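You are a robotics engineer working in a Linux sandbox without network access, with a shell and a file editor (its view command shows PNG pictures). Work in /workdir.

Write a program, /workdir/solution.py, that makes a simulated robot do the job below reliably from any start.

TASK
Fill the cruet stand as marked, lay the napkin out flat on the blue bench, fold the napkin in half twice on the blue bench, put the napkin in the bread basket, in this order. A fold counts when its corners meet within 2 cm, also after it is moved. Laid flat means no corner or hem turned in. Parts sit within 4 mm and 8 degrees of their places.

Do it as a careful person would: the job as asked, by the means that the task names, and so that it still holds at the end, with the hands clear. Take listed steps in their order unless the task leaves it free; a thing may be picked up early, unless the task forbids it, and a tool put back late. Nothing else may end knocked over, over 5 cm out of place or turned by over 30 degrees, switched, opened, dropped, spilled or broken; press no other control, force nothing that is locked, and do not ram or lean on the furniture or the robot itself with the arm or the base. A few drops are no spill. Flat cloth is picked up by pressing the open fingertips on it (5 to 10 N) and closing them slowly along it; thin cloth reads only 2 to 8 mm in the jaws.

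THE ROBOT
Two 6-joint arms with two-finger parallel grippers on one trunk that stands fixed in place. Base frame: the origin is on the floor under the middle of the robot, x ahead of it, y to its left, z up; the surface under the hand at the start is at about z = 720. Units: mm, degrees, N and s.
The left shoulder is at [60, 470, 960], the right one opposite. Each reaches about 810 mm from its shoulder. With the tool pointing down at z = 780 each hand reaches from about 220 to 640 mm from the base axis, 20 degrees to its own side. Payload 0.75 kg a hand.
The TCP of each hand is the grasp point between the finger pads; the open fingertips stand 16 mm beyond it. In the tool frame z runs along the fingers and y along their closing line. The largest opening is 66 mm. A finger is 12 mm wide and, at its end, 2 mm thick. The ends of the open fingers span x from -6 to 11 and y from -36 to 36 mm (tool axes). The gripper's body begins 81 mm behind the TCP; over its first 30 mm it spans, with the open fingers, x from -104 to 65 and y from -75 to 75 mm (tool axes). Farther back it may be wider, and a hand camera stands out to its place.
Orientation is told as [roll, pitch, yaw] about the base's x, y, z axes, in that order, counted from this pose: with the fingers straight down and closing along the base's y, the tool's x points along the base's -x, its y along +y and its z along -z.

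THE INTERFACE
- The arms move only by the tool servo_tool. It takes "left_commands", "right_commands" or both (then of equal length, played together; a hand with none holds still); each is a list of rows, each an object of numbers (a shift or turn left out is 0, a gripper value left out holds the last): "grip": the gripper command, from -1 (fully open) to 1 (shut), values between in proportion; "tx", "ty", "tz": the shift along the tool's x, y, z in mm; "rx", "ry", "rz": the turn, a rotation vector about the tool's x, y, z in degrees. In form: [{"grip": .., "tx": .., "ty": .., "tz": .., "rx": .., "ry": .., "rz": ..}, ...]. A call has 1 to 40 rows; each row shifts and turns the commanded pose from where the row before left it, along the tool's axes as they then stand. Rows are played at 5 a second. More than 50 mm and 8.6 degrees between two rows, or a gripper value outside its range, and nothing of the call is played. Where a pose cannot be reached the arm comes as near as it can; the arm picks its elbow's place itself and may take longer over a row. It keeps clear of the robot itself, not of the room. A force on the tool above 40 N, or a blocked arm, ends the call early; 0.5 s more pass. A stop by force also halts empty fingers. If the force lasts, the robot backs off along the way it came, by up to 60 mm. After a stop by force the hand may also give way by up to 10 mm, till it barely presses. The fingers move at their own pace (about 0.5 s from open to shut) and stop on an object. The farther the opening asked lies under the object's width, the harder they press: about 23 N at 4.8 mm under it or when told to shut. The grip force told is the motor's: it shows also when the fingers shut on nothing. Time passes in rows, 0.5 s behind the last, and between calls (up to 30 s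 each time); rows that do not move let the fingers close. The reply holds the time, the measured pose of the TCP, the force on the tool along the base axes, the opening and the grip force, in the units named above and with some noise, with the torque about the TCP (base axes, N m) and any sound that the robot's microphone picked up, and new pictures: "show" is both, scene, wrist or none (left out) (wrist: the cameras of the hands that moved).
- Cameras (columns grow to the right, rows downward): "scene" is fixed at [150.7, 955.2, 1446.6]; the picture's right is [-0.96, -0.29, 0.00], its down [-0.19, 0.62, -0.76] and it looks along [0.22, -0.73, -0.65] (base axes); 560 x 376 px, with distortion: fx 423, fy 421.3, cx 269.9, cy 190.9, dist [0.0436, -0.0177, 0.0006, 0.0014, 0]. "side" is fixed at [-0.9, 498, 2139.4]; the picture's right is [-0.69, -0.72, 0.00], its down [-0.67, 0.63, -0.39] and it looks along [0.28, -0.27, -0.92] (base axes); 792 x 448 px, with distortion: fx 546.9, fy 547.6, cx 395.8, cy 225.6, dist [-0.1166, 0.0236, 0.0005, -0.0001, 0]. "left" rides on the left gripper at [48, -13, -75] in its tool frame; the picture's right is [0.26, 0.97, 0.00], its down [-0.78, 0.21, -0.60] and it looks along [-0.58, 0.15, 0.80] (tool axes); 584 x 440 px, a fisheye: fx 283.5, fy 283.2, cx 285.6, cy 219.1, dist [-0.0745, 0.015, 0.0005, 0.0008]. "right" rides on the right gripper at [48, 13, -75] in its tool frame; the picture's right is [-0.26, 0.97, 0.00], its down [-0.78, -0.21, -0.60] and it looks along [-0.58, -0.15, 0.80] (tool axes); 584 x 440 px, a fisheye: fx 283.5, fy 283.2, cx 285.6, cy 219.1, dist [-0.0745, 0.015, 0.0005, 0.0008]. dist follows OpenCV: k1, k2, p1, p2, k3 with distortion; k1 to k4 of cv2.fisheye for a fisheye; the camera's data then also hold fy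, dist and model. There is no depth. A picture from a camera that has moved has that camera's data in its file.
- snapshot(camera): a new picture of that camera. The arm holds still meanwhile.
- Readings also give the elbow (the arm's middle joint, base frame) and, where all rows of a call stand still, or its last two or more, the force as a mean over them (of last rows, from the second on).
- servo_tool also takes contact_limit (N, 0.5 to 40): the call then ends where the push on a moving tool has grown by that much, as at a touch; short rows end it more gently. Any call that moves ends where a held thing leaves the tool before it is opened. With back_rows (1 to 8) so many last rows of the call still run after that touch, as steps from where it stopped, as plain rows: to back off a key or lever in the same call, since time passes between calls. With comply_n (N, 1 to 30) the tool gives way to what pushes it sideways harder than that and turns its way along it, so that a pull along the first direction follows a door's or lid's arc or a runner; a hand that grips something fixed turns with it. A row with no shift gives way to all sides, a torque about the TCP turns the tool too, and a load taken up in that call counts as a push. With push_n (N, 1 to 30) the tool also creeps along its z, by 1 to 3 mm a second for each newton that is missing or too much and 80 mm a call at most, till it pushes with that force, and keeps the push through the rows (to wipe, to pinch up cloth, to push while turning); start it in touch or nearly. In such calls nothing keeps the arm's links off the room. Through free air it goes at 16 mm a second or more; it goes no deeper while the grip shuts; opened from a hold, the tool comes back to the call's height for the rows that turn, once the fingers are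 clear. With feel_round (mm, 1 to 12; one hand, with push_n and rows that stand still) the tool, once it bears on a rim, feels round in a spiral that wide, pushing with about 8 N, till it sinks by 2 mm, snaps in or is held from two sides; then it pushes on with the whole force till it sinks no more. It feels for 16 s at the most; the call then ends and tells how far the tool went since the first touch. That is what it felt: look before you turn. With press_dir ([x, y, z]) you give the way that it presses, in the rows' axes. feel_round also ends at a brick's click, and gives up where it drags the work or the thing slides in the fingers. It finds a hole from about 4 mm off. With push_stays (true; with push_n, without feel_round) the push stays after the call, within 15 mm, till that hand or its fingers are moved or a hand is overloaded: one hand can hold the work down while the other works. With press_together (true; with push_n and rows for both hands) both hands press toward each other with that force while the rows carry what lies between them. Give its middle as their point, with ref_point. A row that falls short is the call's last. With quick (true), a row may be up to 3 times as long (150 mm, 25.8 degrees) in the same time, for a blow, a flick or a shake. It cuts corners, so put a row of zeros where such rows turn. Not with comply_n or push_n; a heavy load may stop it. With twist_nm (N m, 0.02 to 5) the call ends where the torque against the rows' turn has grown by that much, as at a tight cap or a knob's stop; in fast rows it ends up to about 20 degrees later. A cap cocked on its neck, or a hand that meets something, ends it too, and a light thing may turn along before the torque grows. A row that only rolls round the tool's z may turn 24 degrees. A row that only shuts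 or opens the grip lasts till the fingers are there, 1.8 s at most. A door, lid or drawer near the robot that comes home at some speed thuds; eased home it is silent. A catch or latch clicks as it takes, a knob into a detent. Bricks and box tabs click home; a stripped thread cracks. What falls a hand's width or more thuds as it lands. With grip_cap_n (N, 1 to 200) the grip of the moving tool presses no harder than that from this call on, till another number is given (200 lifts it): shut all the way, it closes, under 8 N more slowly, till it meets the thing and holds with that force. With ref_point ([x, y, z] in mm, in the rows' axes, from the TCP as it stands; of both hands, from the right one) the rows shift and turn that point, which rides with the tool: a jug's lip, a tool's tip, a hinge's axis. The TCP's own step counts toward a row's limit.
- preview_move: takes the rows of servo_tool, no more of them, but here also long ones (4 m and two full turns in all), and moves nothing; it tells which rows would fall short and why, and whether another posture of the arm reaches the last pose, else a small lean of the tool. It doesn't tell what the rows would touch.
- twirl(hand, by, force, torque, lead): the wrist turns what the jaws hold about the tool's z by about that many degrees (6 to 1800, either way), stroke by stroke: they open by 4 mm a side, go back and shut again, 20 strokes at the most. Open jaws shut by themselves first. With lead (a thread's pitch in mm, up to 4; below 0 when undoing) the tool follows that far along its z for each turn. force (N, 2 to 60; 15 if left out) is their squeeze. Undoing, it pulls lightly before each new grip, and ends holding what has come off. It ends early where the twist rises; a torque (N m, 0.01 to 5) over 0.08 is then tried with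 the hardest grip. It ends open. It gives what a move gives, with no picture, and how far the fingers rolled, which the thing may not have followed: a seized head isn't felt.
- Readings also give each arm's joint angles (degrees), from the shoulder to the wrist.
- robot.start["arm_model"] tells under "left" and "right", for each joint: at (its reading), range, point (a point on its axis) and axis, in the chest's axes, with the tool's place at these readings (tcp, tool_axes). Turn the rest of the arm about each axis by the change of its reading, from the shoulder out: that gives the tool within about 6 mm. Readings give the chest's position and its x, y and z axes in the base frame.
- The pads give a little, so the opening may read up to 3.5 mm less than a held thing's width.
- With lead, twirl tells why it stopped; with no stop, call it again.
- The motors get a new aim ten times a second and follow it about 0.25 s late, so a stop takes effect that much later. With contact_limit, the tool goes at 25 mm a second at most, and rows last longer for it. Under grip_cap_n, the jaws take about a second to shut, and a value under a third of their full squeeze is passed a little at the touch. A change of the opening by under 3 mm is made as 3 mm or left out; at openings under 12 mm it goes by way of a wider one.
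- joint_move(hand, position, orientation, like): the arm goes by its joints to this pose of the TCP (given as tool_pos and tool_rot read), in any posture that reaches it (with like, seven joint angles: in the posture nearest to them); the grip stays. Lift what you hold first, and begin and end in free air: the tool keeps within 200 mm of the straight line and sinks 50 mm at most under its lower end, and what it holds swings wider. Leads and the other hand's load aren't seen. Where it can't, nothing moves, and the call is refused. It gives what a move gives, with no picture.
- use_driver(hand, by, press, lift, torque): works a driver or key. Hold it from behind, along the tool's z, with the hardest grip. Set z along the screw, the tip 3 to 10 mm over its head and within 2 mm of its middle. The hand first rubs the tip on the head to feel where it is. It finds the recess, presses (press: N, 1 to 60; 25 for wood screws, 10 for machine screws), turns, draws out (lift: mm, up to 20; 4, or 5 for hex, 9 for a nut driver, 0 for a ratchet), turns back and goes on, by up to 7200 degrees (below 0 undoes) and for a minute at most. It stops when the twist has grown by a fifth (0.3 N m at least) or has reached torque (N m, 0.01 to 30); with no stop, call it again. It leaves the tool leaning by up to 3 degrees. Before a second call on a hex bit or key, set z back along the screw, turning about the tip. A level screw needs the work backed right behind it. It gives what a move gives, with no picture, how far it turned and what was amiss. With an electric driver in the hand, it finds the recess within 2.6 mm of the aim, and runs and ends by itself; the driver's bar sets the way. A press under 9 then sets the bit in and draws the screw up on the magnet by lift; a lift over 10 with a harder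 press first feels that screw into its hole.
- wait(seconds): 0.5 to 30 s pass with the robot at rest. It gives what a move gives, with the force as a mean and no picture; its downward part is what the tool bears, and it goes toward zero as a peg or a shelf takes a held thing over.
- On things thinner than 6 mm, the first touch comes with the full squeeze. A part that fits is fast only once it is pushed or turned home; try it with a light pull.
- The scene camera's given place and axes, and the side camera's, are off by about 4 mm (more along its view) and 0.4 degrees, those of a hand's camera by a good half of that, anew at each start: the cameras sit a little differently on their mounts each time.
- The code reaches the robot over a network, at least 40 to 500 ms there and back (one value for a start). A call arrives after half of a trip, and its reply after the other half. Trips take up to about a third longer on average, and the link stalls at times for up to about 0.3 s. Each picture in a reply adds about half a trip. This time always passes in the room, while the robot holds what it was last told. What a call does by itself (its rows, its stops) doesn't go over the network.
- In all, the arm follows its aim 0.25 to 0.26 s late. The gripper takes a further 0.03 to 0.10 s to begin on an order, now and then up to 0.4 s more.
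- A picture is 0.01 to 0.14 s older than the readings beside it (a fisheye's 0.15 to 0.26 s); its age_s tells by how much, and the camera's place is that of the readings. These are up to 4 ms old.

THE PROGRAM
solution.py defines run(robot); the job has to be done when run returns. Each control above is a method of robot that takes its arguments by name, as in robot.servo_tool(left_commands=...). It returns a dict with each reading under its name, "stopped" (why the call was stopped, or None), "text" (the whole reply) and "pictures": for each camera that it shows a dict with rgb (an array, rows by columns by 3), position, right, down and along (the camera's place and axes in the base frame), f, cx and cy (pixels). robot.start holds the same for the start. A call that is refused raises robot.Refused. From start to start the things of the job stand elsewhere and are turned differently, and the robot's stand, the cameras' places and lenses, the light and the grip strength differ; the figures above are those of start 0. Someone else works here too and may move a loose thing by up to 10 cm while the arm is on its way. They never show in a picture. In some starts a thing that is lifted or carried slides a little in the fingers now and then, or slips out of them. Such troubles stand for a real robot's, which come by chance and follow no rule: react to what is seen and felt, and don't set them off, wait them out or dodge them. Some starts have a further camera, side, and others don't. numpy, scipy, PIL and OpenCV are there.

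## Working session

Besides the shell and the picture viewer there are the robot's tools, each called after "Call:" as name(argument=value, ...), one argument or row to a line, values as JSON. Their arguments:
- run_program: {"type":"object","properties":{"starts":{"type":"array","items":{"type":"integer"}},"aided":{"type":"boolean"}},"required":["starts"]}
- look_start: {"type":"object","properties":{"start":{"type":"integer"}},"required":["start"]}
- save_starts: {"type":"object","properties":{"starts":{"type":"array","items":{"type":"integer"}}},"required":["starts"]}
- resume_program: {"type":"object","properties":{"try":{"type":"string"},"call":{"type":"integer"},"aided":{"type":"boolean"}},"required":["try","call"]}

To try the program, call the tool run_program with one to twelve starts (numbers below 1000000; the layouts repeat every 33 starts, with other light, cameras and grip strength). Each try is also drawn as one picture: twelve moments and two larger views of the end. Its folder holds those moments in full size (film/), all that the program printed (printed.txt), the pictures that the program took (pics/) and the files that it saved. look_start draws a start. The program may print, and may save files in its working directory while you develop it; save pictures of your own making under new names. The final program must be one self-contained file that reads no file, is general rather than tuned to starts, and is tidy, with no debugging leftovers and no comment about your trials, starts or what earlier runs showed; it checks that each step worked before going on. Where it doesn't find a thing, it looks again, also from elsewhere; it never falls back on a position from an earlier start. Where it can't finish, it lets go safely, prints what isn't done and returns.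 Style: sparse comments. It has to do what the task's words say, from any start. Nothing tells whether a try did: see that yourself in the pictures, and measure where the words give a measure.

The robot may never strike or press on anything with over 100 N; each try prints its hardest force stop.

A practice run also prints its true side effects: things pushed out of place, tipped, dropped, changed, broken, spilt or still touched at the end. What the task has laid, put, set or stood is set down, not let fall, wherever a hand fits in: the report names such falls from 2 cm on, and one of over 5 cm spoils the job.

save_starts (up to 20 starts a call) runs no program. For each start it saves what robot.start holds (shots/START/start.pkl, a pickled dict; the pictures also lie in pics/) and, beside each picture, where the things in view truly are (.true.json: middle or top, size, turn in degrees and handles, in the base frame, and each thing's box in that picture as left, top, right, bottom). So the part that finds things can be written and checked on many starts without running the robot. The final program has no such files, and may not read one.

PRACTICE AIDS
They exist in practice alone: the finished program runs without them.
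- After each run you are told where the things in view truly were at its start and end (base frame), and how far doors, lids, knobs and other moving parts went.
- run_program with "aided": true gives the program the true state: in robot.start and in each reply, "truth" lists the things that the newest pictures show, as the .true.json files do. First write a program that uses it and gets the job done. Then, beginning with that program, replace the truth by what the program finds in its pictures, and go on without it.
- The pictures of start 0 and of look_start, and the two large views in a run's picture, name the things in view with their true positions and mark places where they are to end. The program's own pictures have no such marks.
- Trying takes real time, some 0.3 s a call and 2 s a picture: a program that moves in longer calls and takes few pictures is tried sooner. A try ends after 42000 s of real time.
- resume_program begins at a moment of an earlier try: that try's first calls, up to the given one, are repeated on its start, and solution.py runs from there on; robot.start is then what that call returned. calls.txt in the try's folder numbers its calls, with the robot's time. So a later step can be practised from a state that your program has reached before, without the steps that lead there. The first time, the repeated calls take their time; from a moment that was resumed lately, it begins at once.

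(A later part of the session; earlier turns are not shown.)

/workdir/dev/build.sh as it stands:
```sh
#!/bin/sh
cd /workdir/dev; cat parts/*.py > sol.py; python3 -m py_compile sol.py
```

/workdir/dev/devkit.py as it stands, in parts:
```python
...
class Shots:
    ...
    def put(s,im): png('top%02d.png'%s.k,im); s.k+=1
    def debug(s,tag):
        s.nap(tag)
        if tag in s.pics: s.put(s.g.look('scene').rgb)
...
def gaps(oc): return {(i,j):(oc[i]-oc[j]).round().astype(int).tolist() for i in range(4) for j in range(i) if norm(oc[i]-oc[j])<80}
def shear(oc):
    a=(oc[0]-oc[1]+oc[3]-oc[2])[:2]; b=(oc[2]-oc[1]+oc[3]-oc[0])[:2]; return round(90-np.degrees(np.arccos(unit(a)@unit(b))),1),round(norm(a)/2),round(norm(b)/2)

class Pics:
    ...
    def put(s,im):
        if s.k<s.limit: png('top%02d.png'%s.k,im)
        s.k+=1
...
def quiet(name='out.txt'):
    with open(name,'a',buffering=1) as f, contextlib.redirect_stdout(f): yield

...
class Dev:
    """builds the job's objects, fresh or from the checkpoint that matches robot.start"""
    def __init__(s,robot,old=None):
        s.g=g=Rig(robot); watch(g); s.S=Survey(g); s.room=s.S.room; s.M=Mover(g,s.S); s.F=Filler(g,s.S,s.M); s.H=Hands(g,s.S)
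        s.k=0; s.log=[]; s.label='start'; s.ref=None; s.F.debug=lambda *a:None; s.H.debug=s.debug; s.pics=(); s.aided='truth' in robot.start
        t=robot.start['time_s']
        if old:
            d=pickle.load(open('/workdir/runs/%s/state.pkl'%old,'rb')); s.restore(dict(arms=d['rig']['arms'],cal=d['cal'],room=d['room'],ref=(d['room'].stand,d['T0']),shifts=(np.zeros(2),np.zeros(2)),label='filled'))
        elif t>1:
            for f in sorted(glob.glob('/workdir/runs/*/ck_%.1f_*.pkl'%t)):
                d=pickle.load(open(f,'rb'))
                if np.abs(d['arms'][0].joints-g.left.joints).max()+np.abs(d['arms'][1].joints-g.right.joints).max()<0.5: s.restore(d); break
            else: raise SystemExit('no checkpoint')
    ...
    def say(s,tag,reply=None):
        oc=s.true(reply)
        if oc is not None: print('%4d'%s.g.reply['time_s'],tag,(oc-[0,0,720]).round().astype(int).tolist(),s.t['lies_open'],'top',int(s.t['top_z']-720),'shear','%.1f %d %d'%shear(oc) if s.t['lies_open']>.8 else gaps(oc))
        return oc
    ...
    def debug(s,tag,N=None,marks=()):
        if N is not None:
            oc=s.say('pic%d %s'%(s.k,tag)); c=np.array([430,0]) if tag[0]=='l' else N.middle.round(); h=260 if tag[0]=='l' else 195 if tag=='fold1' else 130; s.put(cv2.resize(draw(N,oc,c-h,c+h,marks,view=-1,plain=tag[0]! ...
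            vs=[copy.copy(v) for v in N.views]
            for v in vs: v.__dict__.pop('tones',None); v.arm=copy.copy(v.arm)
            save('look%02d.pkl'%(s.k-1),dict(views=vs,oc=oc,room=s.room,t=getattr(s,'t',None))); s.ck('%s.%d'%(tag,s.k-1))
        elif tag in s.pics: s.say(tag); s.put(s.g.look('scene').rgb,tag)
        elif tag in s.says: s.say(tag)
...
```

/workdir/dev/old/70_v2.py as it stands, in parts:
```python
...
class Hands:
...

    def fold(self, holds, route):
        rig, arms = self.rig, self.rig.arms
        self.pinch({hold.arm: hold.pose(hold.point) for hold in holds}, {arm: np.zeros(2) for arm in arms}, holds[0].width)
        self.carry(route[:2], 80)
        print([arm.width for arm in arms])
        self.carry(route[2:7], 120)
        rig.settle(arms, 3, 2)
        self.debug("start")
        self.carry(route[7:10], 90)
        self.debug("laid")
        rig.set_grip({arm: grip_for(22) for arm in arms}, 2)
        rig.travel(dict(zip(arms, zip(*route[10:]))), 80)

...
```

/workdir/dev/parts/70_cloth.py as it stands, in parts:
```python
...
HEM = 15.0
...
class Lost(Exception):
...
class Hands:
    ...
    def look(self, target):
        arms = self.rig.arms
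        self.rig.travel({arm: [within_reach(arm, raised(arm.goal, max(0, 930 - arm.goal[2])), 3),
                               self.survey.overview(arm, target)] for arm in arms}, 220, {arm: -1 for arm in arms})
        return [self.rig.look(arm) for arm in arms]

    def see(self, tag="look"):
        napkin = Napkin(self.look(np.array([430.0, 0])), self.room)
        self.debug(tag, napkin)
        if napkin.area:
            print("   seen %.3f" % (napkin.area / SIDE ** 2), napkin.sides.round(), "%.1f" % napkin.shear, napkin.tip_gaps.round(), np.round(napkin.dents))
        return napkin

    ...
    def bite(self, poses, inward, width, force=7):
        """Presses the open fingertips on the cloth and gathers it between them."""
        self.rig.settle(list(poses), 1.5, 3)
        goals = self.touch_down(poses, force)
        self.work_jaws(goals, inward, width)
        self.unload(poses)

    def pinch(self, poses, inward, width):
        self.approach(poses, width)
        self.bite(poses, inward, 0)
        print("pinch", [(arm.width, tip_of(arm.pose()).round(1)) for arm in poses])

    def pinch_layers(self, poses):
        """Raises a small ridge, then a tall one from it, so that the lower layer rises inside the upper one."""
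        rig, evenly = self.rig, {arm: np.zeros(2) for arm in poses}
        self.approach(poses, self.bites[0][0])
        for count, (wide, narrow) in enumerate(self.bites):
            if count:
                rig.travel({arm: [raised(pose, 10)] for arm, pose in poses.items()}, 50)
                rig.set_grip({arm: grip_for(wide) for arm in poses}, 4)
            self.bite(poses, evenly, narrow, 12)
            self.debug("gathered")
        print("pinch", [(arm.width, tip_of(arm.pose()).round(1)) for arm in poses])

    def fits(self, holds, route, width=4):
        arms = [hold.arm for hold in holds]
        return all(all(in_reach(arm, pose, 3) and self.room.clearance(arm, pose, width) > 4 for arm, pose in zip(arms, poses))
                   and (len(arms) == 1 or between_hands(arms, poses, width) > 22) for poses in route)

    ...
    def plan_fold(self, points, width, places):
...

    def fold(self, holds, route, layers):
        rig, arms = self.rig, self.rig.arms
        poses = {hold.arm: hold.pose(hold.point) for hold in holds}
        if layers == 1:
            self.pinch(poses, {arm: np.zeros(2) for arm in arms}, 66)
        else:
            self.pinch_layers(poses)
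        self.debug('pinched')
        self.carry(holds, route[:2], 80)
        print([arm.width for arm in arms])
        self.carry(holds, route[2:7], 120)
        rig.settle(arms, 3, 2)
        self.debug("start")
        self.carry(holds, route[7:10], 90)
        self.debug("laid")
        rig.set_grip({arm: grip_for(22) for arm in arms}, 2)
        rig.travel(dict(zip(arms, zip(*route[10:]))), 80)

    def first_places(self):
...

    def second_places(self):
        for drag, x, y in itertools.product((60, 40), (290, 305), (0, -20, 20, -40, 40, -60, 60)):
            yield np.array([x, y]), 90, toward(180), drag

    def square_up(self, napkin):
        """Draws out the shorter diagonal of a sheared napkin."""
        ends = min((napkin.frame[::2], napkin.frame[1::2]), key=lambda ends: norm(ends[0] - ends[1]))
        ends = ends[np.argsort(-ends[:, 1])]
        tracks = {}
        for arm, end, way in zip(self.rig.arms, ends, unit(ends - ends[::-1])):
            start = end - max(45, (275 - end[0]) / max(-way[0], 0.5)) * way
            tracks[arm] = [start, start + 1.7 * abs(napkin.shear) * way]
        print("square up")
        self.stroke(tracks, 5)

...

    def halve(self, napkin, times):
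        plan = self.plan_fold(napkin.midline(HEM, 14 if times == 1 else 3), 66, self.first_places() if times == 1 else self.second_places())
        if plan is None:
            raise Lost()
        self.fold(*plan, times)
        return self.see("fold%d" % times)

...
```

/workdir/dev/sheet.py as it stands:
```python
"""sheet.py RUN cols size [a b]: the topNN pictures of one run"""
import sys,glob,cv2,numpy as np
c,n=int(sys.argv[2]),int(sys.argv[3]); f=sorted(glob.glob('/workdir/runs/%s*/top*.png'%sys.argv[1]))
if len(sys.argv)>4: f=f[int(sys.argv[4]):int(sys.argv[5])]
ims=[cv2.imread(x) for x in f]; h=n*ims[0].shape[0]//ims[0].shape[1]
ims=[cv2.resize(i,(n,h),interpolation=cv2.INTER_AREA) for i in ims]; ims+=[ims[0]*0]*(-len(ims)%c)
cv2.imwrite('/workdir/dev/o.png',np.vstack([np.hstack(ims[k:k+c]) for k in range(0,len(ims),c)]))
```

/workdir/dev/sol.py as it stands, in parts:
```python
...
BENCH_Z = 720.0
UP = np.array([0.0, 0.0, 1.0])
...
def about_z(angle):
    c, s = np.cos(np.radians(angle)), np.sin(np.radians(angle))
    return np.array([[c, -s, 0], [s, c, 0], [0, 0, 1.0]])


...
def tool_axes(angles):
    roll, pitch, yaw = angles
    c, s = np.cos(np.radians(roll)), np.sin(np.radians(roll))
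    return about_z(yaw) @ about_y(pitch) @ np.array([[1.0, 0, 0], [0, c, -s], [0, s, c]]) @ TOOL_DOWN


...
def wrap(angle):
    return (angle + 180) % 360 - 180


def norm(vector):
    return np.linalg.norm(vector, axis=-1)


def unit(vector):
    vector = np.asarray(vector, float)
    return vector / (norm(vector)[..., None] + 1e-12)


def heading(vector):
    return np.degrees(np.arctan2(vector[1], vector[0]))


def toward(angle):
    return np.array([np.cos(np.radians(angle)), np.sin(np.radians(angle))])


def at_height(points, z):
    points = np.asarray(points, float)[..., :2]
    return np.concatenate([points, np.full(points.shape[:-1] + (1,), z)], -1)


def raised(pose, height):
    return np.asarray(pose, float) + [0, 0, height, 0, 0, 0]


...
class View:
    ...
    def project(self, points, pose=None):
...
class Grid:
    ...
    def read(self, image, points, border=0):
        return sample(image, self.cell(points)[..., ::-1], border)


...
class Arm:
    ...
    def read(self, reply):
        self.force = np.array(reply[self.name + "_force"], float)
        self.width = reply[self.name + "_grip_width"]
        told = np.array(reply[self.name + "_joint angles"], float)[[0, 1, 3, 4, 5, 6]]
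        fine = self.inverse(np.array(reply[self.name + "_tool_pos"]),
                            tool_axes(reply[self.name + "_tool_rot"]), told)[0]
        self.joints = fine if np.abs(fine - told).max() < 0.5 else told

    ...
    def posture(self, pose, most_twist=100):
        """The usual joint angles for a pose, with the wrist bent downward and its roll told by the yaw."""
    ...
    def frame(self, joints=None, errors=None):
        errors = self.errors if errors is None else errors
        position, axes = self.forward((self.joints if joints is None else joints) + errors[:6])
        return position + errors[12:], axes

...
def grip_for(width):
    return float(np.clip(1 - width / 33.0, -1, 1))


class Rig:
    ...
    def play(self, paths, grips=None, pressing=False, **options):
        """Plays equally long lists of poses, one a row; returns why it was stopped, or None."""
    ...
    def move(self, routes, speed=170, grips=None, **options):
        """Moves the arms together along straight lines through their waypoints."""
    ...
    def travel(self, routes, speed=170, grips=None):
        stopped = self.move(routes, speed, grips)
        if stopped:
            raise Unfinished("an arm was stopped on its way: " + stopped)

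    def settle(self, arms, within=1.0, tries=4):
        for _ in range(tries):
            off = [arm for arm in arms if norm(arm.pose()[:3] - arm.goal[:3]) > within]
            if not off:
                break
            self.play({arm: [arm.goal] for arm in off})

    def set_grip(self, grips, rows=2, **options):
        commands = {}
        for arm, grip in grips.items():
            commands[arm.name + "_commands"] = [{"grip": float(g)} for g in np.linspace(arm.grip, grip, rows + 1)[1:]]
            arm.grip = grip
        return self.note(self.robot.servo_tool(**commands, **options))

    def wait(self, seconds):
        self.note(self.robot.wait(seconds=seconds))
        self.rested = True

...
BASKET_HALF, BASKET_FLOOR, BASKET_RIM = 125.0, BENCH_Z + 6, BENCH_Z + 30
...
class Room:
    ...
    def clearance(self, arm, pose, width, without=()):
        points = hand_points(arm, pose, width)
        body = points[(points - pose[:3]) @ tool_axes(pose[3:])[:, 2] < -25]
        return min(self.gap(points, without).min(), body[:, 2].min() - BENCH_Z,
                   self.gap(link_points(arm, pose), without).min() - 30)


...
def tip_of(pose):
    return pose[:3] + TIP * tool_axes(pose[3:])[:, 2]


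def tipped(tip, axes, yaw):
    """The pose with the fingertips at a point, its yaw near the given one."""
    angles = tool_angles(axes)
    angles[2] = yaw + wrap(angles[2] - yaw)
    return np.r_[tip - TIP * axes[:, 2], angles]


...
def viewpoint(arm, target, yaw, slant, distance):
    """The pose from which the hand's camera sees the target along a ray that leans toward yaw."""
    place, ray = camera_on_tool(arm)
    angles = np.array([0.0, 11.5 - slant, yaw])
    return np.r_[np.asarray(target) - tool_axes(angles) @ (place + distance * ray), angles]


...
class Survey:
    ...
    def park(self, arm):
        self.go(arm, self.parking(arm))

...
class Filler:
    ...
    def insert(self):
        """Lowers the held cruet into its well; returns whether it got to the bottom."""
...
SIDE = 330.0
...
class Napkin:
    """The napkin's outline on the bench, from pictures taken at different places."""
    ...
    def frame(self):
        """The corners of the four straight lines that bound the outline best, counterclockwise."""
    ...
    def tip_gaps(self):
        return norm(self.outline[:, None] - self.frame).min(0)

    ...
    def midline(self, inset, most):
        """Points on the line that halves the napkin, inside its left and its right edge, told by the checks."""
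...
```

View /workdir/dev/o.png

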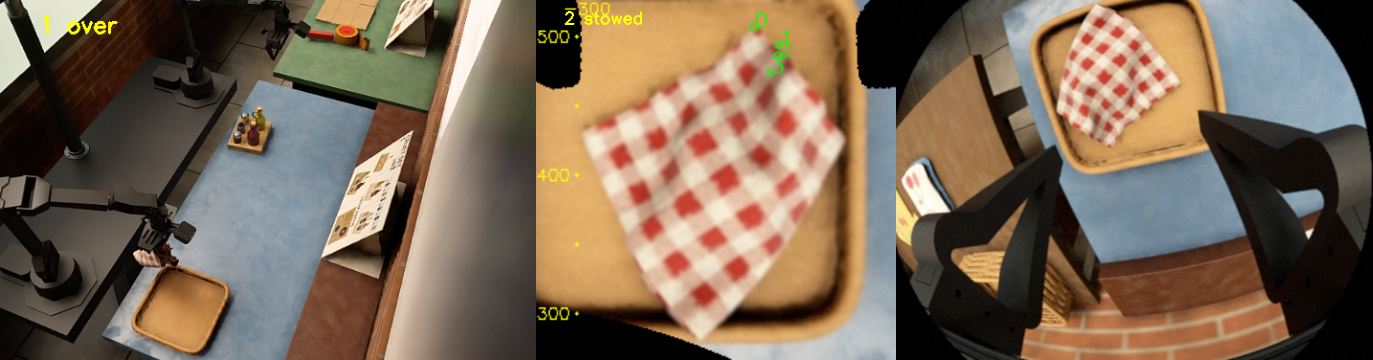

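```bash
cd /workdir/dev
python3 - <<'E'
s=open('parts/70_cloth.py').read()
def cut(a,b):
    global s
    i=s.index(a); j=s.index(b,i) if b else len(s); t=s[i:j]; s=s[:i]+s[j:]; return t
cut("    def pinch_layers","    def fits"); cut("    def second_places","    def square_up")
old=cut("    def halve",None)
s=s.replace('''    def fold(self, holds, route, layers):
        rig, arms = self.rig, self.rig.arms
        poses = {hold.arm: hold.pose(hold.point) for hold in holds}
        if layers == 1:
            self.pinch(poses, {arm: np.zeros(2) for arm in arms}, 66)
        else:
            self.pinch_layers(poses)
''','''    def fold(self, holds, route):
        rig, arms = self.rig, self.rig.arms
        self.pinch({hold.arm: hold.pose(hold.point) for hold in holds}, {arm: np.zeros(2) for arm in arms}, 66)
''')
s+='''    def halve(self, napkin):
        plan = self.plan_fold(napkin.midline(HEM, 14), 66, self.first_places())
        if plan is None:
            raise Lost()
        self.fold(*plan)
        return self.see("fold1")
'''
open('parts/70_cloth.py','w').write(s)
E
cat > parts/75_scoop.py <<'E'


# ---------------------------------------------------------------- taking several layers by their faces

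SLOPE, SKEW, FLIP = 38.0, 18.0, 158.0
GAPE = 40.0
DEEP, FROM_END = 24.0, 25.0


def sloped(arm, tip, way, slope, flip=0, width=0):
    """The pose that slopes down along a heading, rolled about its axis, with its lower fingertip at a point."""
    yaw = way + 90 * arm.side
    axes = tool_axes([arm.side * (slope - 90), 0, yaw]) @ about_z(-arm.side * flip)
    return tipped(tip + width / 2 * axes[:, 1] * np.sign(axes[2, 1]), axes, yaw + arm.side * flip)


class Scoop:
    """A corner that a hand takes from its own side; along leads from the corner along that side's edge."""

    def __init__(self, arm, corner, along):
        self.arm, self.corner, self.along = arm, corner, unit(along)
        self.inward = -arm.side * np.sign(along[0]) * toward(heading(along) + 90)
        self.way = heading(self.inward - np.tan(np.radians(SKEW)) * self.along)

    def point(self, along, inside, height):
        return at_height(self.corner + along * self.along + inside * self.inward, BENCH_Z + height)

    def pose(self, along, inside, height, width=0, flip=0, slope=SLOPE):
        return sloped(self.arm, self.point(along, inside, height), self.way, slope, flip, width)

    def biting(self):
        return sloped(self.arm, self.point(37, 23, 7), heading(self.inward), 54, -90)

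    def height(self):
        pose = self.arm.pose()
        return tip_of(pose)[2] - self.arm.width / 2 * abs(tool_axes(pose[3:])[2, 1]) - BENCH_Z


class Folder:
    def __init__(self, hands):
        self.hands, self.rig, self.survey, self.room = hands, hands.rig, hands.survey, hands.room

    def together(self, scoops, route, speed, width=None, **options):
        grips = None if width is None else {scoop.arm: grip_for(width) for scoop in scoops}
        if self.rig.move({scoop.arm: route(scoop) for scoop in scoops}, speed, grips, **options):
            raise Lost()

    def jaws(self, scoops, pose, first, last):
        """Opens or shuts the jaws while the lower finger stays."""
        widths = np.r_[np.linspace(first, last, int(abs(last - first) / 7) + 2)[1:], last]
        self.rig.play({scoop.arm: [pose(scoop, width) for width in widths] for scoop in scoops},
                      {scoop.arm: [grip_for(width) for width in widths] for scoop in scoops})

    def take(self, scoops):
        """Raises a hump in all layers, slides the lower finger through it and clamps them."""
        rig, arms = self.rig, [scoop.arm for scoop in scoops]
        self.together(scoops, lambda s: [raised(s.biting(), 200) + [20, 40 * s.arm.side, 0, 0, 0, 0],
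                                         raised(s.biting(), 60)], 220, 48)
        self.together(scoops, lambda s: [raised(s.biting(), 12)], 90)
        self.hands.bite({s.arm: s.biting() for s in scoops}, {s.arm: s.along for s in scoops}, 26, 9)
        self.debug("bitten")
        self.together(scoops, lambda s: [raised(s.arm.goal, 35)], 120)
        self.together(scoops, lambda s: [s.pose(45, -5, 65, 0, -45, 46), s.pose(49, -11, 20, GAPE), s.pose(49, -11, 5, GAPE)],
                      120, GAPE)
        rig.settle(arms, 1.5, 3)
        self.together(scoops, lambda s: [s.pose(49, -11, -4, GAPE)], 20, pressing=True)
        floor = {scoop: scoop.height() for scoop in scoops}
        self.debug("before", scoops)
        for along, inside, height in ((49, -9, 1.5), (47, -3, 1.5), (45, 4, 2), (42, 12, 3.5), (38, DEEP, 7)):
            self.together(scoops, lambda s: [s.pose(along, inside, floor[s] + height, GAPE)], 40)
            print("  in", inside, [(round(s.height() - floor[s], 1), round(norm((s.arm.pose() - s.arm.goal)[:2]), 1)) for s in scoops])
        self.together(scoops, lambda s: [s.pose(FROM_END, DEEP, 16, GAPE)], 50)
        rig.settle(arms, 2, 2)
        self.jaws(scoops, lambda s, width: s.pose(FROM_END, DEEP, 16, width), GAPE, 0)
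        print("clamp", floor.values(), [arm.width for arm in arms])
        self.debug("clamped")

    def arc(self, start, end, share):
        """A pose on the way of a corner that is turned over onto another."""
        ahead, high = (1 - np.cos(np.pi * share)) / 2, np.sin(np.pi * share)
        first, last = start.point(FROM_END, DEEP, 16), end.point(FROM_END, DEEP, 10)
        return sloped(start.arm, first + ahead * (last - first) + 95 * high * UP,
                      start.way + share * wrap(end.way - start.way), SLOPE + 5 * share - 15 * high, FLIP * share)

    def fold_over(self, napkin):
        """Turns the near end of the strip over onto its far end."""
        rig = self.rig
        far_left, near_left, near_right, far_right = np.roll(napkin.frame, -np.argmax(napkin.frame @ [1, 1]), 0)
        sides = (rig.left, near_left, far_left), (rig.right, near_right, far_right)
        ends = {Scoop(arm, near, far - near): Scoop(arm, far, near - far) for arm, near, far in sides}
        print("spare", [(min(round(s.arm.posture(self.arc(s, ends[s], t), 160)[1]) for t in np.linspace(0, 1, 13)),
                         min(round(self.room.clearance(s.arm, self.arc(s, ends[s], t), 4)) for t in np.linspace(0, 1, 13))) for s in ends])
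        self.take(list(ends))
        shares = np.linspace(0, 1, 13)
        self.together(ends, lambda s: [self.arc(s, ends[s], share) for share in shares[1:-1]], 110)
        self.together(ends, lambda s: [self.arc(s, ends[s], 1)], 60)
        rig.settle(rig.arms, 2, 3)
        self.debug("laid")
        scoops = list(ends.values())
        over = lambda s, inside, height, width: s.pose(FROM_END, inside, height, width, FLIP, SLOPE + 5)
        self.jaws(scoops, lambda s, width: over(s, DEEP, 10, width), 0, 16)
        self.together(scoops, lambda s: [over(s, -12, 10, 16), over(s, -25, 70, 16)], 60)
        self.together(scoops, lambda s: [s.pose(along, -40, 200, 16, flip)
                                         for along, flip in ((70, FLIP), (90, 120), (110, 80), (130, 40), (150, 0))], 200)
        return self.hands.see("fold2")

    def stow(self, napkin):
        """Carries the napkin by its loose corners, which lie far and right, and lays it out in the basket."""
        rig, arm, basket = self.rig, self.rig.right, self.room.basket
        corner, _, _, near = np.roll(napkin.frame, -np.argmax(napkin.frame @ [1, -1]), 0)
        scoop = Scoop(arm, corner, near - corner)
        self.survey.park(rig.left)
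        self.take([scoop])
        inside = lambda x, y, height: at_height(basket[:2] + about_z(basket[2])[:2, :2] @ [x, y], BENCH_Z + height)
        way = scoop.way + wrap(basket[2] + 90 - heading(scoop.inward))
        at = lambda x, y, height, slope, width=0: sloped(arm, inside(x, y, height), way, slope, 0, width)
        self.together([scoop], lambda s: [s.pose(45, 44, 80), s.pose(80, 80, 250, slope=60)], 100)
        self.debug("up")
        route = [at(-67, 67, 250, 75), at(-67, 67, 208, 75), at(-25, 25, 168, 70), at(62, -62, 30, 60), at(62, -62, 14, 60)]
        print([(arm.posture(p, 160)[0].round(), round(self.room.clearance(arm, p, 4))) for p in route])
        self.together([scoop], lambda s: route[:1], 130)
        rig.wait(1)
        self.debug("over")
        self.together([scoop], lambda s: route[1:], 90)
        self.debug("laid")
        self.jaws([scoop], lambda s, width: at(62, -62, 14, 60, width), 0, 14)
        self.together([scoop], lambda s: [at(66, -84, 24, 60, 14), at(72, -98, 50, 60, 14), at(72, -98, 110, 60, 14)], 50)

    def see_stowed(self):
        arm, basket = self.rig.right, self.room.basket
        views = [self.survey.see(arm, viewpoint(arm, at_height(basket, BASKET_FLOOR), basket[2], 5, 330))]
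        napkin = Napkin(views, self.room, BASKET_FLOOR + 6)
        self.hands.debug("stowed", napkin)
        print("   seen %.3f" % (napkin.area / SIDE ** 2), napkin.sides.round(), "%.1f" % napkin.shear, napkin.tip_gaps.round(), np.round(napkin.dents))
        return napkin
E
python3 - <<'E'
s=open('devkit.py').read()
s=s.replace("s.H=Hands(g,s.S)\n","s.H=Hands(g,s.S); s.K=Folder(s.H); s.K.debug=s.scooping\n")
s=s.replace("    says=()\n","""    says=(); zooms=False
    def scooping(s,tag,scoops=()):
        for c in scoops if s.zooms else ():
            v=s.g.look(c.arm); r=90; m=np.clip(v.project(c.point(45,0,0)),r,[584-r,440-r]).astype(int)
            s.put(cv2.resize(np.rot90(v.rgb[m[1]-r:m[1]+r,m[0]-r:m[0]+r],-c.arm.side),(520,520),interpolation=cv2.INTER_CUBIC),tag)
        s.debug(tag)
""")
s=s.replace("""'top',int(s.t['top_z']-720),'shear','%.1f %d %d'%shear(oc) if s.t['lies_open']>.8 else gaps(oc))""","""'top',int(s.t['top_z']-720),'shear %.1f %d %d'%shear(oc) if s.t['lies_open']>.8 else 'gaps %s'%[int(norm(oc[i]-oc[j])) for i in range(4) for j in range(i) if norm(oc[i]-oc[j])<100])""")
open('devkit.py','w').write(s)
E
./build.sh
cat > /workdir/solution.py <<'E'
import sys; sys.path.insert(0,'/workdir/dev')
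from devkit import *
def run(robot):
    D=Dev(robot); g,S,M,F,H,K=D.g,D.S,D.M,D.F,D.H,D.K
    D.says=('bitten','clamped','laid','up','over'); D.zooms=True
    with quiet(): N=H.see('fold1')
    N=K.fold_over(N); K.stow(N); K.see_stowed()
E
```

```text
(no output)
```

Call:
resume_program(
  try="057_start8",
  call=956,
  aided=true,
)

```text
start 8: the program ran to its end; ended at 1534 s after 88 calls; force stops 0; side effects: cs basket was pushed out of place; picture: runs/076_start8/film.png
truly, at the start (base frame, mm): cruet stand middle [321.0, 403.0, 798.0], turned -84.0 degrees; oil flask middle [387.0, 566.0, 783.0], turned 9.0 degrees; vinegar flask middle [448.0, 458.0, 783.0], turned -168.0 degrees; salt shaker middle [500.0, 372.0, 752.0], turned 114.0 degrees; pepper shaker middle [546.0, 271.0, 752.0], turned 164.0 degrees; toothpick pot middle [487.0, 537.0, 753.0], turned 34.0 degrees; napkin middle [419.0, 93.0, 740.0], its own corners [[357.0, 101.0, 721.0], [449.0, 6.0, 721.0], [428.0, 176.0, 748.0], [354.0, 200.0, 721.0]], 20% lying open; blue bench top [490.0, 110.0, 720.0], turned -90.0 degrees; bread basket top [405.0, -210.0, 726.0], turned -90.0 degrees; bread basket middle [405.0, -210.0, 735.0], turned -90.0 degrees
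truly, at the end (base frame, mm): cruet stand middle [320.0, 403.0, 798.0], turned -84.0 degrees; oil flask middle [343.0, 450.0, 791.0], turned -19.0 degrees; vinegar flask middle [351.0, 364.0, 791.0], turned -156.0 degrees; salt shaker middle [276.0, 455.0, 760.0], turned 82.0 degrees; pepper shaker middle [290.0, 345.0, 760.0], turned -162.0 degrees; toothpick pot middle [283.0, 399.0, 761.0], turned 58.0 degrees; napkin middle [376.0, -280.0, 745.0], its own corners [[365.0, -257.0, 765.0], [456.0, -441.0, 727.0], [466.0, -222.0, 729.0], [455.0, -221.0, 721.0]], 31% lying open; blue bench top [490.0, 110.0, 720.0], turned -90.0 degrees; bread basket top [407.0, -373.0, 726.0], turned -90.0 degrees; bread basket middle [407.0, -373.0, 735.0], turned -90.0 degrees
spare [(15, 11), (8, 11)]
1425 bitten [[279, -82, 1], [281, -81, 2], [581, -61, 4], [584, -60, 1]] 0.47 top 21 gaps [2, 4]
  in -9 [(np.float64(1.4), np.float64(0.6)), (np.float64(0.8), np.float64(1.8))]
  in -3 [(np.float64(2.6), np.float64(0.5)), (np.float64(2.8), np.float64(2.5))]
  in 4 [(np.float64(0.3), np.float64(0.4)), (np.float64(2.4), np.float64(2.8))]
  in 12 [(np.float64(1.1), np.float64(1.8)), (np.float64(3.0), np.float64(1.6))]
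  in 24.0 [(np.float64(6.1), np.float64(0.9)), (np.float64(6.5), np.float64(1.0))]
clamp dict_values([np.float64(-3.374455657269891), np.float64(0.6154763527084697)]) [2.1, 1.4]
1442 clamped [[253, -72, 4], [257, -73, 20], [580, -62, 4], [582, -61, 1]] 0.48 top 31 gaps [16, 3]
1456 laid [[462, 51, 4], [586, -44, 19], [580, -62, 5], [583, -62, 1]] 0.25 top 34 gaps [23, 25, 4]
1472 pic3 fold2 [[461, 52, 4], [591, -51, 1], [580, -62, 5], [583, -63, 1]] 0.25 top 34 gaps [16, 14, 5]
   seen 0.259 [167. 166. 171. 171.] 0.7 [ 5. 13.  4.  4.] [10.  3.]
1493 bitten [[460, 52, 4], [556, -65, 1], [542, -72, 1], [554, -70, 1]] 0.24 top 33 gaps [15, 5, 12]
OFF right 1494.4 [535.8 -58.6 777.3   0.2 -35.6  94.8] [-9.5 -5.4 -2.8  1.1  0.7 -0.9] 9 right joints allow a turn about the tool's z of: [260.0, -80.0]
  in -9 [(np.float64(0.9), np.float64(1.5))]
  in -3 [(np.float64(1.8), np.float64(1.2))]
  in 4 [(np.float64(3.7), np.float64(1.1))]
  in 12 [(np.float64(3.5), np.float64(1.5))]
  in 24.0 [(np.float64(6.4), np.float64(2.8))]
clamp dict_values([np.float64(0.45956947134584425)]) [1.6]
1510 clamped [[459, 52, 4], [564, -44, 22], [557, -39, 16], [566, -52, 1]] 0.24 top 33 gaps [10, 22, 21]
1513 up [[515, 25, 74], [501, 8, 257], [573, -56, 9], [563, -57, 1]] 0.19 top 269 gaps [12]
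[(array([ 22., -11., 118.,  14.,  65.,  32.]), 199), (array([ 22.,  -8., 123.,  15.,  57.,  30.]), 174), (array([ 10.,  -0., 124.,  25.,  50.,   9.]), 136), (array([-10.,  32., 112.,  49.,  43., -34.]), 20), (array([-10.,  35., 112.,  51.,  42., -37.]), 11)]
1519 over [[347, -240, 65], [342, -305, 261], [468, -231, 19], [460, -220, 1]] 0.19 top 273 gaps [22]
1524 laid [[372, -257, 44], [472, -436, 22], [472, -222, 9], [461, -220, 0]] 0.31 top 68 gaps [14]
1532 pic5 stowed [[371, -256, 45], [464, -440, 7], [472, -221, 9], [461, -220, 1]] 0.31 top 66 gaps [13]
   seen 0.292 [173. 258. 151. 205.] -31.4 [27. 11. 10. 19.] [24. 17.]
```

```bash
cd /workdir/dev; python3 sheet.py 076_start8 5 300 1 9
```

```text
(no output)
```

View /workdir/dev/o.png

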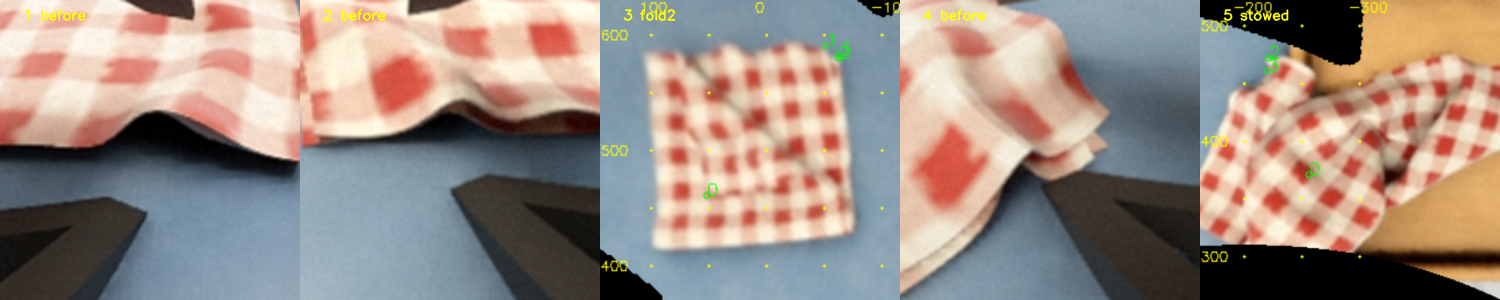

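```bash
cd /workdir/dev; python3 - <<'E'
import cv2,numpy as np
a=[cv2.imread('/workdir/runs/%s.png'%f) for f in ('076_start8/top02','073_start8/top02','076_start8/top04')]
g=lambda im:(255*(im/255.)**0.55).astype(np.uint8)
cv2.imwrite('o.png',np.hstack([g(i[60:400]) for i in a]))
E
```

```text
(no output)
```

View /workdir/dev/o.png

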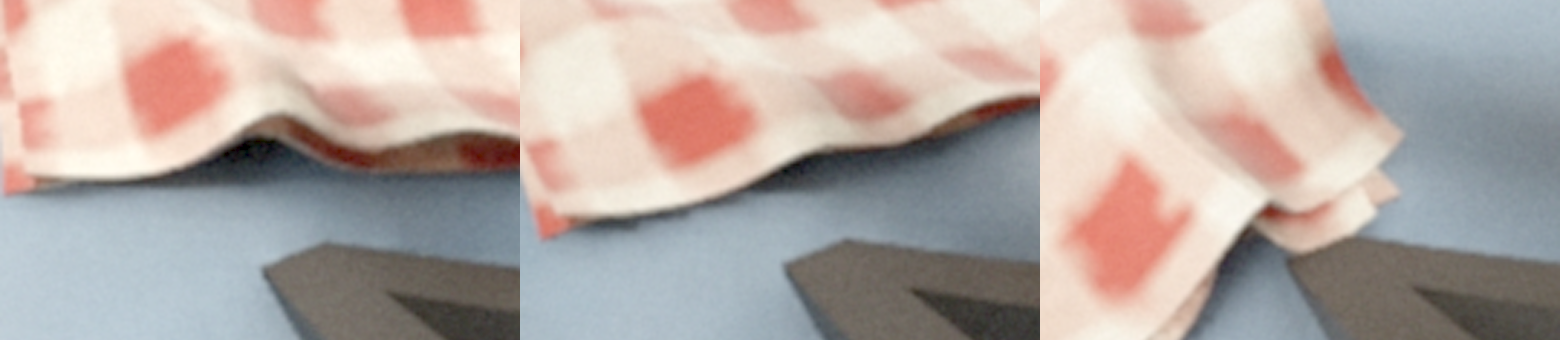

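```bash
cd /workdir/dev; python3 - <<'E'
s=open('parts/75_scoop.py').read()
s=s.replace("""            print("  in", inside, [(round(s.height() - floor[s], 1), round(norm((s.arm.pose() - s.arm.goal)[:2]), 1)) for s in scoops])
""","""            print("  in", inside, np.array([np.r_[(s.arm.pose() - s.arm.goal)[:2], s.height() - floor[s]] for s in scoops]).ravel())
            self.debug("in", scoops[-1:])
""").replace("""        rig.settle(arms, 2, 2)
        self.jaws""","""        rig.settle(arms, 2, 2)
        self.debug("in", scoops[-1:])
        self.jaws""").replace('''print("clamp", floor.values(), ''','''print("clamp", np.array(list(floor.values())), ''').replace('self.debug("clamped")','self.debug("clamped", scoops[-1:])')
open('parts/75_scoop.py','w').write(s)
s=open('devkit.py').read()
s=s.replace("r=90; m=np.clip(v.project(c.point(45,0,0)),r,[584-r,440-r]).astype(int)","r=70; m=np.clip(v.project(c.point(36,0,5)),r,[584-r,440-r]).astype(int); v.rgb=(255*(v.rgb/255.)**0.6).astype(np.uint8)")
open('devkit.py','w').write(s)
E
./build.sh
cat > /workdir/solution.py <<'E'
import sys; sys.path.insert(0,'/workdir/dev')
from devkit import *
def run(robot):
    D=Dev(robot); g,S,M,F,H,K=D.g,D.S,D.M,D.F,D.H,D.K
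    D.says=('bitten','clamped','in'); D.zooms=True
    with quiet(): N=H.see('fold1')
    fl,nl,nr,fr=np.roll(N.frame,-np.argmax(N.frame@[1,1]),0)
    K.take([Scoop(g.left,nl,fl-nl),Scoop(g.right,nr,fr-nr)])
E
```

```text
(no output)
```

Call:
resume_program(
  try="057_start8",
  call=956,
  aided=true,
)

```text
start 8: the program ran to its end; ended at 1453 s after 49 calls; force stops 0; side effects: cs basket was pushed out of place; cs napkin is still touched; picture: runs/077_start8/film.png
truly, at the start (base frame, mm): cruet stand middle [321.0, 403.0, 798.0], turned -84.0 degrees; oil flask middle [387.0, 566.0, 783.0], turned 9.0 degrees; vinegar flask middle [448.0, 458.0, 783.0], turned -168.0 degrees; salt shaker middle [500.0, 372.0, 752.0], turned 114.0 degrees; pepper shaker middle [546.0, 271.0, 752.0], turned 164.0 degrees; toothpick pot middle [487.0, 537.0, 753.0], turned 34.0 degrees; napkin middle [419.0, 93.0, 740.0], its own corners [[357.0, 101.0, 721.0], [449.0, 6.0, 721.0], [428.0, 176.0, 748.0], [354.0, 200.0, 721.0]], 20% lying open; blue bench top [490.0, 110.0, 720.0], turned -90.0 degrees; bread basket top [405.0, -210.0, 726.0], turned -90.0 degrees; bread basket middle [405.0, -210.0, 735.0], turned -90.0 degrees
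truly, at the end (base frame, mm): cruet stand middle [320.0, 403.0, 798.0], turned -84.0 degrees; oil flask middle [343.0, 450.0, 791.0], turned -19.0 degrees; vinegar flask middle [351.0, 364.0, 791.0], turned -156.0 degrees; salt shaker middle [276.0, 455.0, 760.0], turned 82.0 degrees; pepper shaker middle [290.0, 345.0, 760.0], turned -162.0 degrees; toothpick pot middle [283.0, 399.0, 761.0], turned 58.0 degrees; napkin middle [409.0, 2.0, 723.0], its own corners [[256.0, -78.0, 740.0], [261.0, -80.0, 746.0], [575.0, -63.0, 724.0], [578.0, -62.0, 721.0]], 48% lying open; blue bench top [490.0, 110.0, 720.0], turned -90.0 degrees; bread basket top [407.0, -373.0, 726.0], turned -90.0 degrees; bread basket middle [407.0, -373.0, 735.0], turned -90.0 degrees
1425 bitten [[278, -83, 1], [281, -82, 3], [581, -61, 4], [583, -60, 1]] 0.47 top 20 gaps [3, 3]
  in -9 [-0.6 -0.6  1.5 -1.5  0.9  0.5]
1435 in [[262, -83, 1], [268, -83, 4], [581, -61, 4], [583, -60, 1]] 0.49 top 17 gaps [6, 3]
  in -3 [-1.   1.4  0.6 -1.5  1.6  1.3]
1438 in [[262, -83, 1], [268, -83, 4], [581, -61, 4], [583, -60, 1]] 0.49 top 17 gaps [6, 3]
  in 4 [-0.4 -0.1  0.5 -0.3  1.5  2.1]
1440 in [[262, -83, 1], [268, -83, 5], [581, -61, 4], [583, -60, 1]] 0.48 top 17 gaps [7, 3]
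  in 12 [-0.4  0.3  0.9  0.5  1.2  4.3]
1443 in [[260, -78, 3], [267, -77, 6], [581, -61, 4], [583, -60, 1]] 0.49 top 20 gaps [7, 3]
  in 24.0 [ 0.9  0.3  6.3 -0.5 -0.4  5.9]
1445 in [[256, -73, 7], [266, -75, 13], [581, -61, 4], [583, -60, 1]] 0.48 top 27 gaps [11, 3]
1449 in [[260, -76, 21], [267, -73, 32], [581, -61, 4], [583, -60, 1]] 0.48 top 35 gaps [13, 3]
clamp [-3.3  0.6] [2.1, 2.1]
1452 clamped [[261, -78, 20], [266, -80, 26], [580, -61, 4], [583, -60, 1]] 0.48 top 31 gaps [8, 4]
```

```bash
cd /workdir/dev; python3 sheet.py 077_start8 4 340 2 10
```

```text
(no output)
```

View /workdir/dev/o.png

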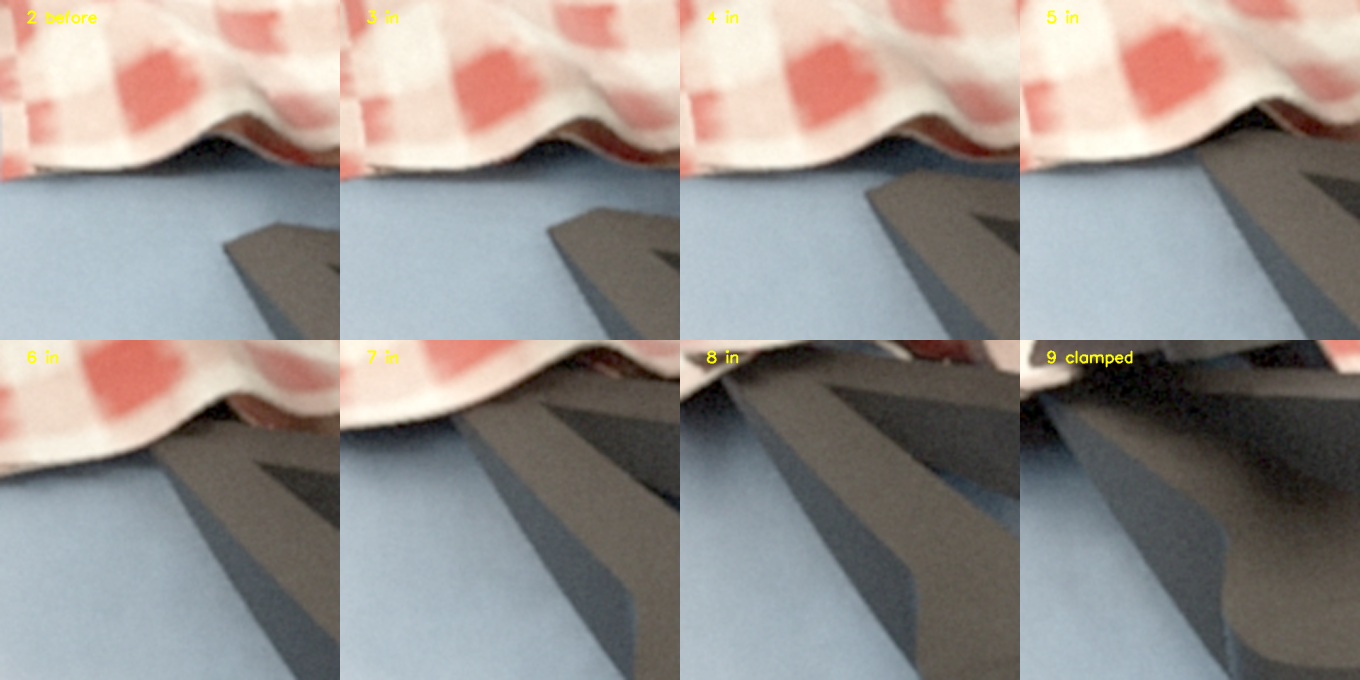

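```bash
cd /workdir/dev
cat > /workdir/solution.py <<'E'
import sys; sys.path.insert(0,'/workdir/dev')
from devkit import *
def run(robot):
    D=Dev(robot); g,S,M,F,H,K=D.g,D.S,D.M,D.F,D.H,D.K; D.zooms=True
    with quiet(): N=H.see('fold1')
    fl,nl,nr,fr=np.roll(N.frame,-np.argmax(N.frame@[1,1]),0); B=g.right
    for s,tests in ((Scoop(B,nr,fr-nr),((36,46,16),(36,46,9))),(Scoop(B,fr,nr-fr),((52,44,18),(52,44,10)))):
      for a,w,n in tests:
        p=sloped(B,s.point(a,23,7),heading(s.inward),54,-90)
        g.travel({B:[raised(p,150),raised(p,50),raised(p,12)]},200,{B:grip_for(w)})
        H.bite({B:p},{B:s.along},n,9); D.say('bite %d %d %d %.1f'%(a,w,n,B.width))
        g.travel({B:[raised(p,40),s.pose(45,-5,65,0,-45,46),s.pose(a+8,-14,20,40),s.pose(a+8,-14,4,40)]},120); g.set_grip({B:grip_for(40)})
        D.scooping('x',[s]); D.say('after'); g.travel({B:[s.pose(45,-15,75,0,-45,46)]})
E
```

```text
(no output)
```

Call:
resume_program(
  try="057_start8",
  call=956,
  aided=true,
)

```text
start 8: the program ran to its end; ended at 1497 s after 60 calls; force stops 0; side effects: cs basket was pushed out of place; picture: runs/078_start8/film.png
truly, at the start (base frame, mm): cruet stand middle [321.0, 403.0, 798.0], turned -84.0 degrees; oil flask middle [387.0, 566.0, 783.0], turned 9.0 degrees; vinegar flask middle [448.0, 458.0, 783.0], turned -168.0 degrees; salt shaker middle [500.0, 372.0, 752.0], turned 114.0 degrees; pepper shaker middle [546.0, 271.0, 752.0], turned 164.0 degrees; toothpick pot middle [487.0, 537.0, 753.0], turned 34.0 degrees; napkin middle [419.0, 93.0, 740.0], its own corners [[357.0, 101.0, 721.0], [449.0, 6.0, 721.0], [428.0, 176.0, 748.0], [354.0, 200.0, 721.0]], 20% lying open; blue bench top [490.0, 110.0, 720.0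], turned -90.0 degrees; bread basket top [405.0, -210.0, 726.0], turned -90.0 degrees; bread basket middle [405.0, -210.0, 735.0], turned -90.0 degrees
truly, at the end (base frame, mm): cruet stand middle [320.0, 403.0, 798.0], turned -84.0 degrees; oil flask middle [343.0, 450.0, 791.0], turned -19.0 degrees; vinegar flask middle [351.0, 364.0, 791.0], turned -156.0 degrees; salt shaker middle [276.0, 455.0, 760.0], turned 82.0 degrees; pepper shaker middle [290.0, 345.0, 760.0], turned -162.0 degrees; toothpick pot middle [283.0, 399.0, 761.0], turned 58.0 degrees; napkin middle [414.0, -30.0, 724.0], its own corners [[264.0, -115.0, 721.0], [289.0, -112.0, 722.0], [532.0, -105.0, 727.0], [579.0, -91.0, 721.0]], 47% lying open; blue bench top [490.0, 110.0, 720.0], turned -90.0 degrees; bread basket top [407.0, -373.0, 726.0], turned -90.0 degrees; bread basket middle [407.0, -373.0, 735.0], turned -90.0 degrees; leaflet middle [863.0, 145.0, 903.0], turned -91.0 degrees
1424 bite 36 46 16 15.0 [[282, -81, 1], [282, -81, 2], [583, -63, 4], [586, -62, 1]] 0.48 top 20 gaps [1, 4]
1430 after [[247, -106, 1], [248, -109, 5], [569, -76, 4], [577, -66, 1]] 0.49 top 19 gaps [5, 13]
1444 bite 36 46 9 7.8 [[276, -101, 1], [274, -102, 17], [567, -77, 4], [575, -66, 1]] 0.46 top 19 gaps [16, 13]
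1451 after [[272, -114, 1], [297, -109, 1], [559, -84, 3], [572, -67, 1]] 0.47 top 25 gaps [25, 21]
1462 bite 52 44 18 17.9 [[273, -116, 1], [297, -110, 2], [542, -87, 4], [555, -71, 1]] 0.46 top 26 gaps [24, 20]
1470 after [[273, -116, 1], [297, -110, 2], [554, -86, 5], [560, -70, 1]] 0.47 top 26 gaps [24, 17]
1486 bite 52 44 10 11.3 [[273, -116, 1], [297, -110, 2], [534, -84, 6], [544, -61, 1]] 0.44 top 26 gaps [24, 25]
1494 after [[269, -115, 1], [294, -112, 2], [516, -86, 10], [583, -89, 1]] 0.47 top 31 gaps [25, 67]
```

```bash
cd /workdir/dev; python3 sheet.py 078_start8 4 340 1 5
```

```text
(no output)
```

View /workdir/dev/o.png

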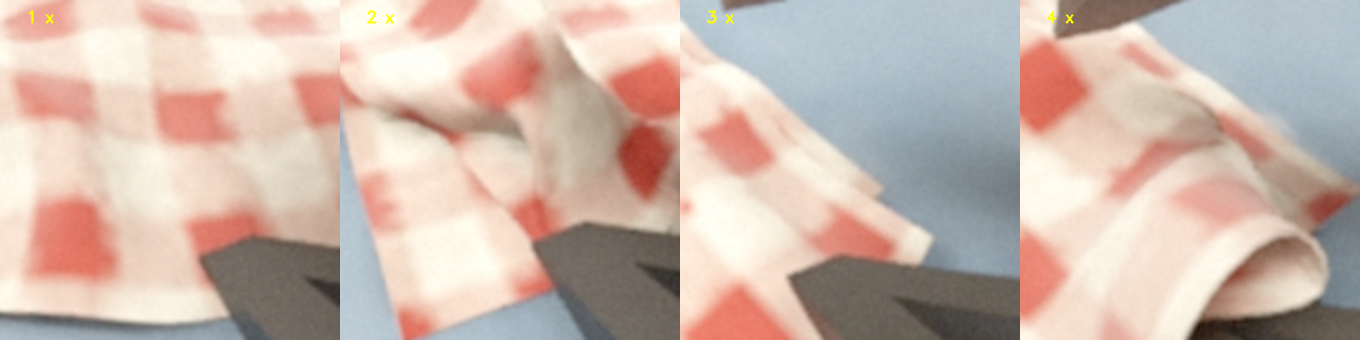

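```bash
cd /workdir; python3 - <<'E'
s=open('solution.py').read()
s=s.replace("g.travel({B:[raised(p,40),s.pose","g.travel({B:[raised(B.goal,3)]},40); g.set_grip({B:grip_for(36)},4); g.travel({B:[raised(p,40),s.pose")
open('solution.py','w').write(s)
E
```

```text
(no output)
```

Call:
resume_program(
  try="057_start8",
  call=956,
  aided=true,
)

```text
start 8: the program ran to its end; ended at 1513 s after 69 calls; force stops 0; side effects: cs basket was pushed out of place; picture: runs/079_start8/film.png
truly, at the start (base frame, mm): cruet stand middle [321.0, 403.0, 798.0], turned -84.0 degrees; oil flask middle [387.0, 566.0, 783.0], turned 9.0 degrees; vinegar flask middle [448.0, 458.0, 783.0], turned -168.0 degrees; salt shaker middle [500.0, 372.0, 752.0], turned 114.0 degrees; pepper shaker middle [546.0, 271.0, 752.0], turned 164.0 degrees; toothpick pot middle [487.0, 537.0, 753.0], turned 34.0 degrees; napkin middle [419.0, 93.0, 740.0], its own corners [[357.0, 101.0, 721.0], [449.0, 6.0, 721.0], [428.0, 176.0, 748.0], [354.0, 200.0, 721.0]], 20% lying open; blue bench top [490.0, 110.0, 720.0], turned -90.0 degrees; bread basket top [405.0, -210.0, 726.0], turned -90.0 degrees; bread basket middle [405.0, -210.0, 735.0], turned -90.0 degrees
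truly, at the end (base frame, mm): cruet stand middle [320.0, 403.0, 798.0], turned -84.0 degrees; oil flask middle [343.0, 450.0, 791.0], turned -19.0 degrees; vinegar flask middle [351.0, 364.0, 791.0], turned -156.0 degrees; salt shaker middle [276.0, 455.0, 760.0], turned 82.0 degrees; pepper shaker middle [290.0, 345.0, 760.0], turned -162.0 degrees; toothpick pot middle [283.0, 399.0, 761.0], turned 58.0 degrees; napkin middle [416.0, 0.0, 723.0], its own corners [[262.0, -84.0, 721.0], [279.0, -79.0, 729.0], [544.0, -74.0, 728.0], [562.0, -70.0, 721.0]], 47% lying open; blue bench top [490.0, 110.0, 720.0], turned -90.0 degrees; bread basket top [407.0, -373.0, 726.0], turned -90.0 degrees; bread basket middle [407.0, -373.0, 735.0], turned -90.0 degrees; leaflet middle [863.0, 145.0, 903.0], turned -91.0 degrees
1426 bite 36 46 16 14.7 [[283, -80, 1], [284, -79, 3], [583, -63, 4], [585, -62, 1]] 0.48 top 20 gaps [2, 3]
1435 after [[269, -82, 1], [268, -80, 5], [583, -63, 4], [585, -62, 1]] 0.49 top 17 gaps [4, 3]
1449 bite 36 46 9 10.8 [[283, -81, 1], [302, -74, 11], [581, -64, 4], [584, -63, 1]] 0.48 top 23 gaps [22, 4]
1464 after [[273, -81, 1], [288, -77, 8], [581, -64, 4], [584, -63, 1]] 0.48 top 22 gaps [17, 4]
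1476 bite 52 44 18 18.2 [[268, -83, 1], [285, -78, 9], [551, -72, 5], [555, -71, 1]] 0.47 top 20 gaps [19, 5]
1486 after [[268, -83, 1], [285, -78, 9], [569, -68, 5], [571, -68, 1]] 0.48 top 20 gaps [19, 4]
1500 bite 52 44 10 11.5 [[267, -84, 1], [284, -79, 9], [541, -71, 9], [560, -70, 1]] 0.47 top 20 gaps [19, 20]
1510 after [[267, -84, 1], [284, -79, 9], [549, -72, 8], [567, -68, 1]] 0.47 top 19 gaps [19, 19]
```

```bash
cd /workdir/dev; python3 sheet.py 079_start8 4 340 1 5
```

```text
(no output)
```

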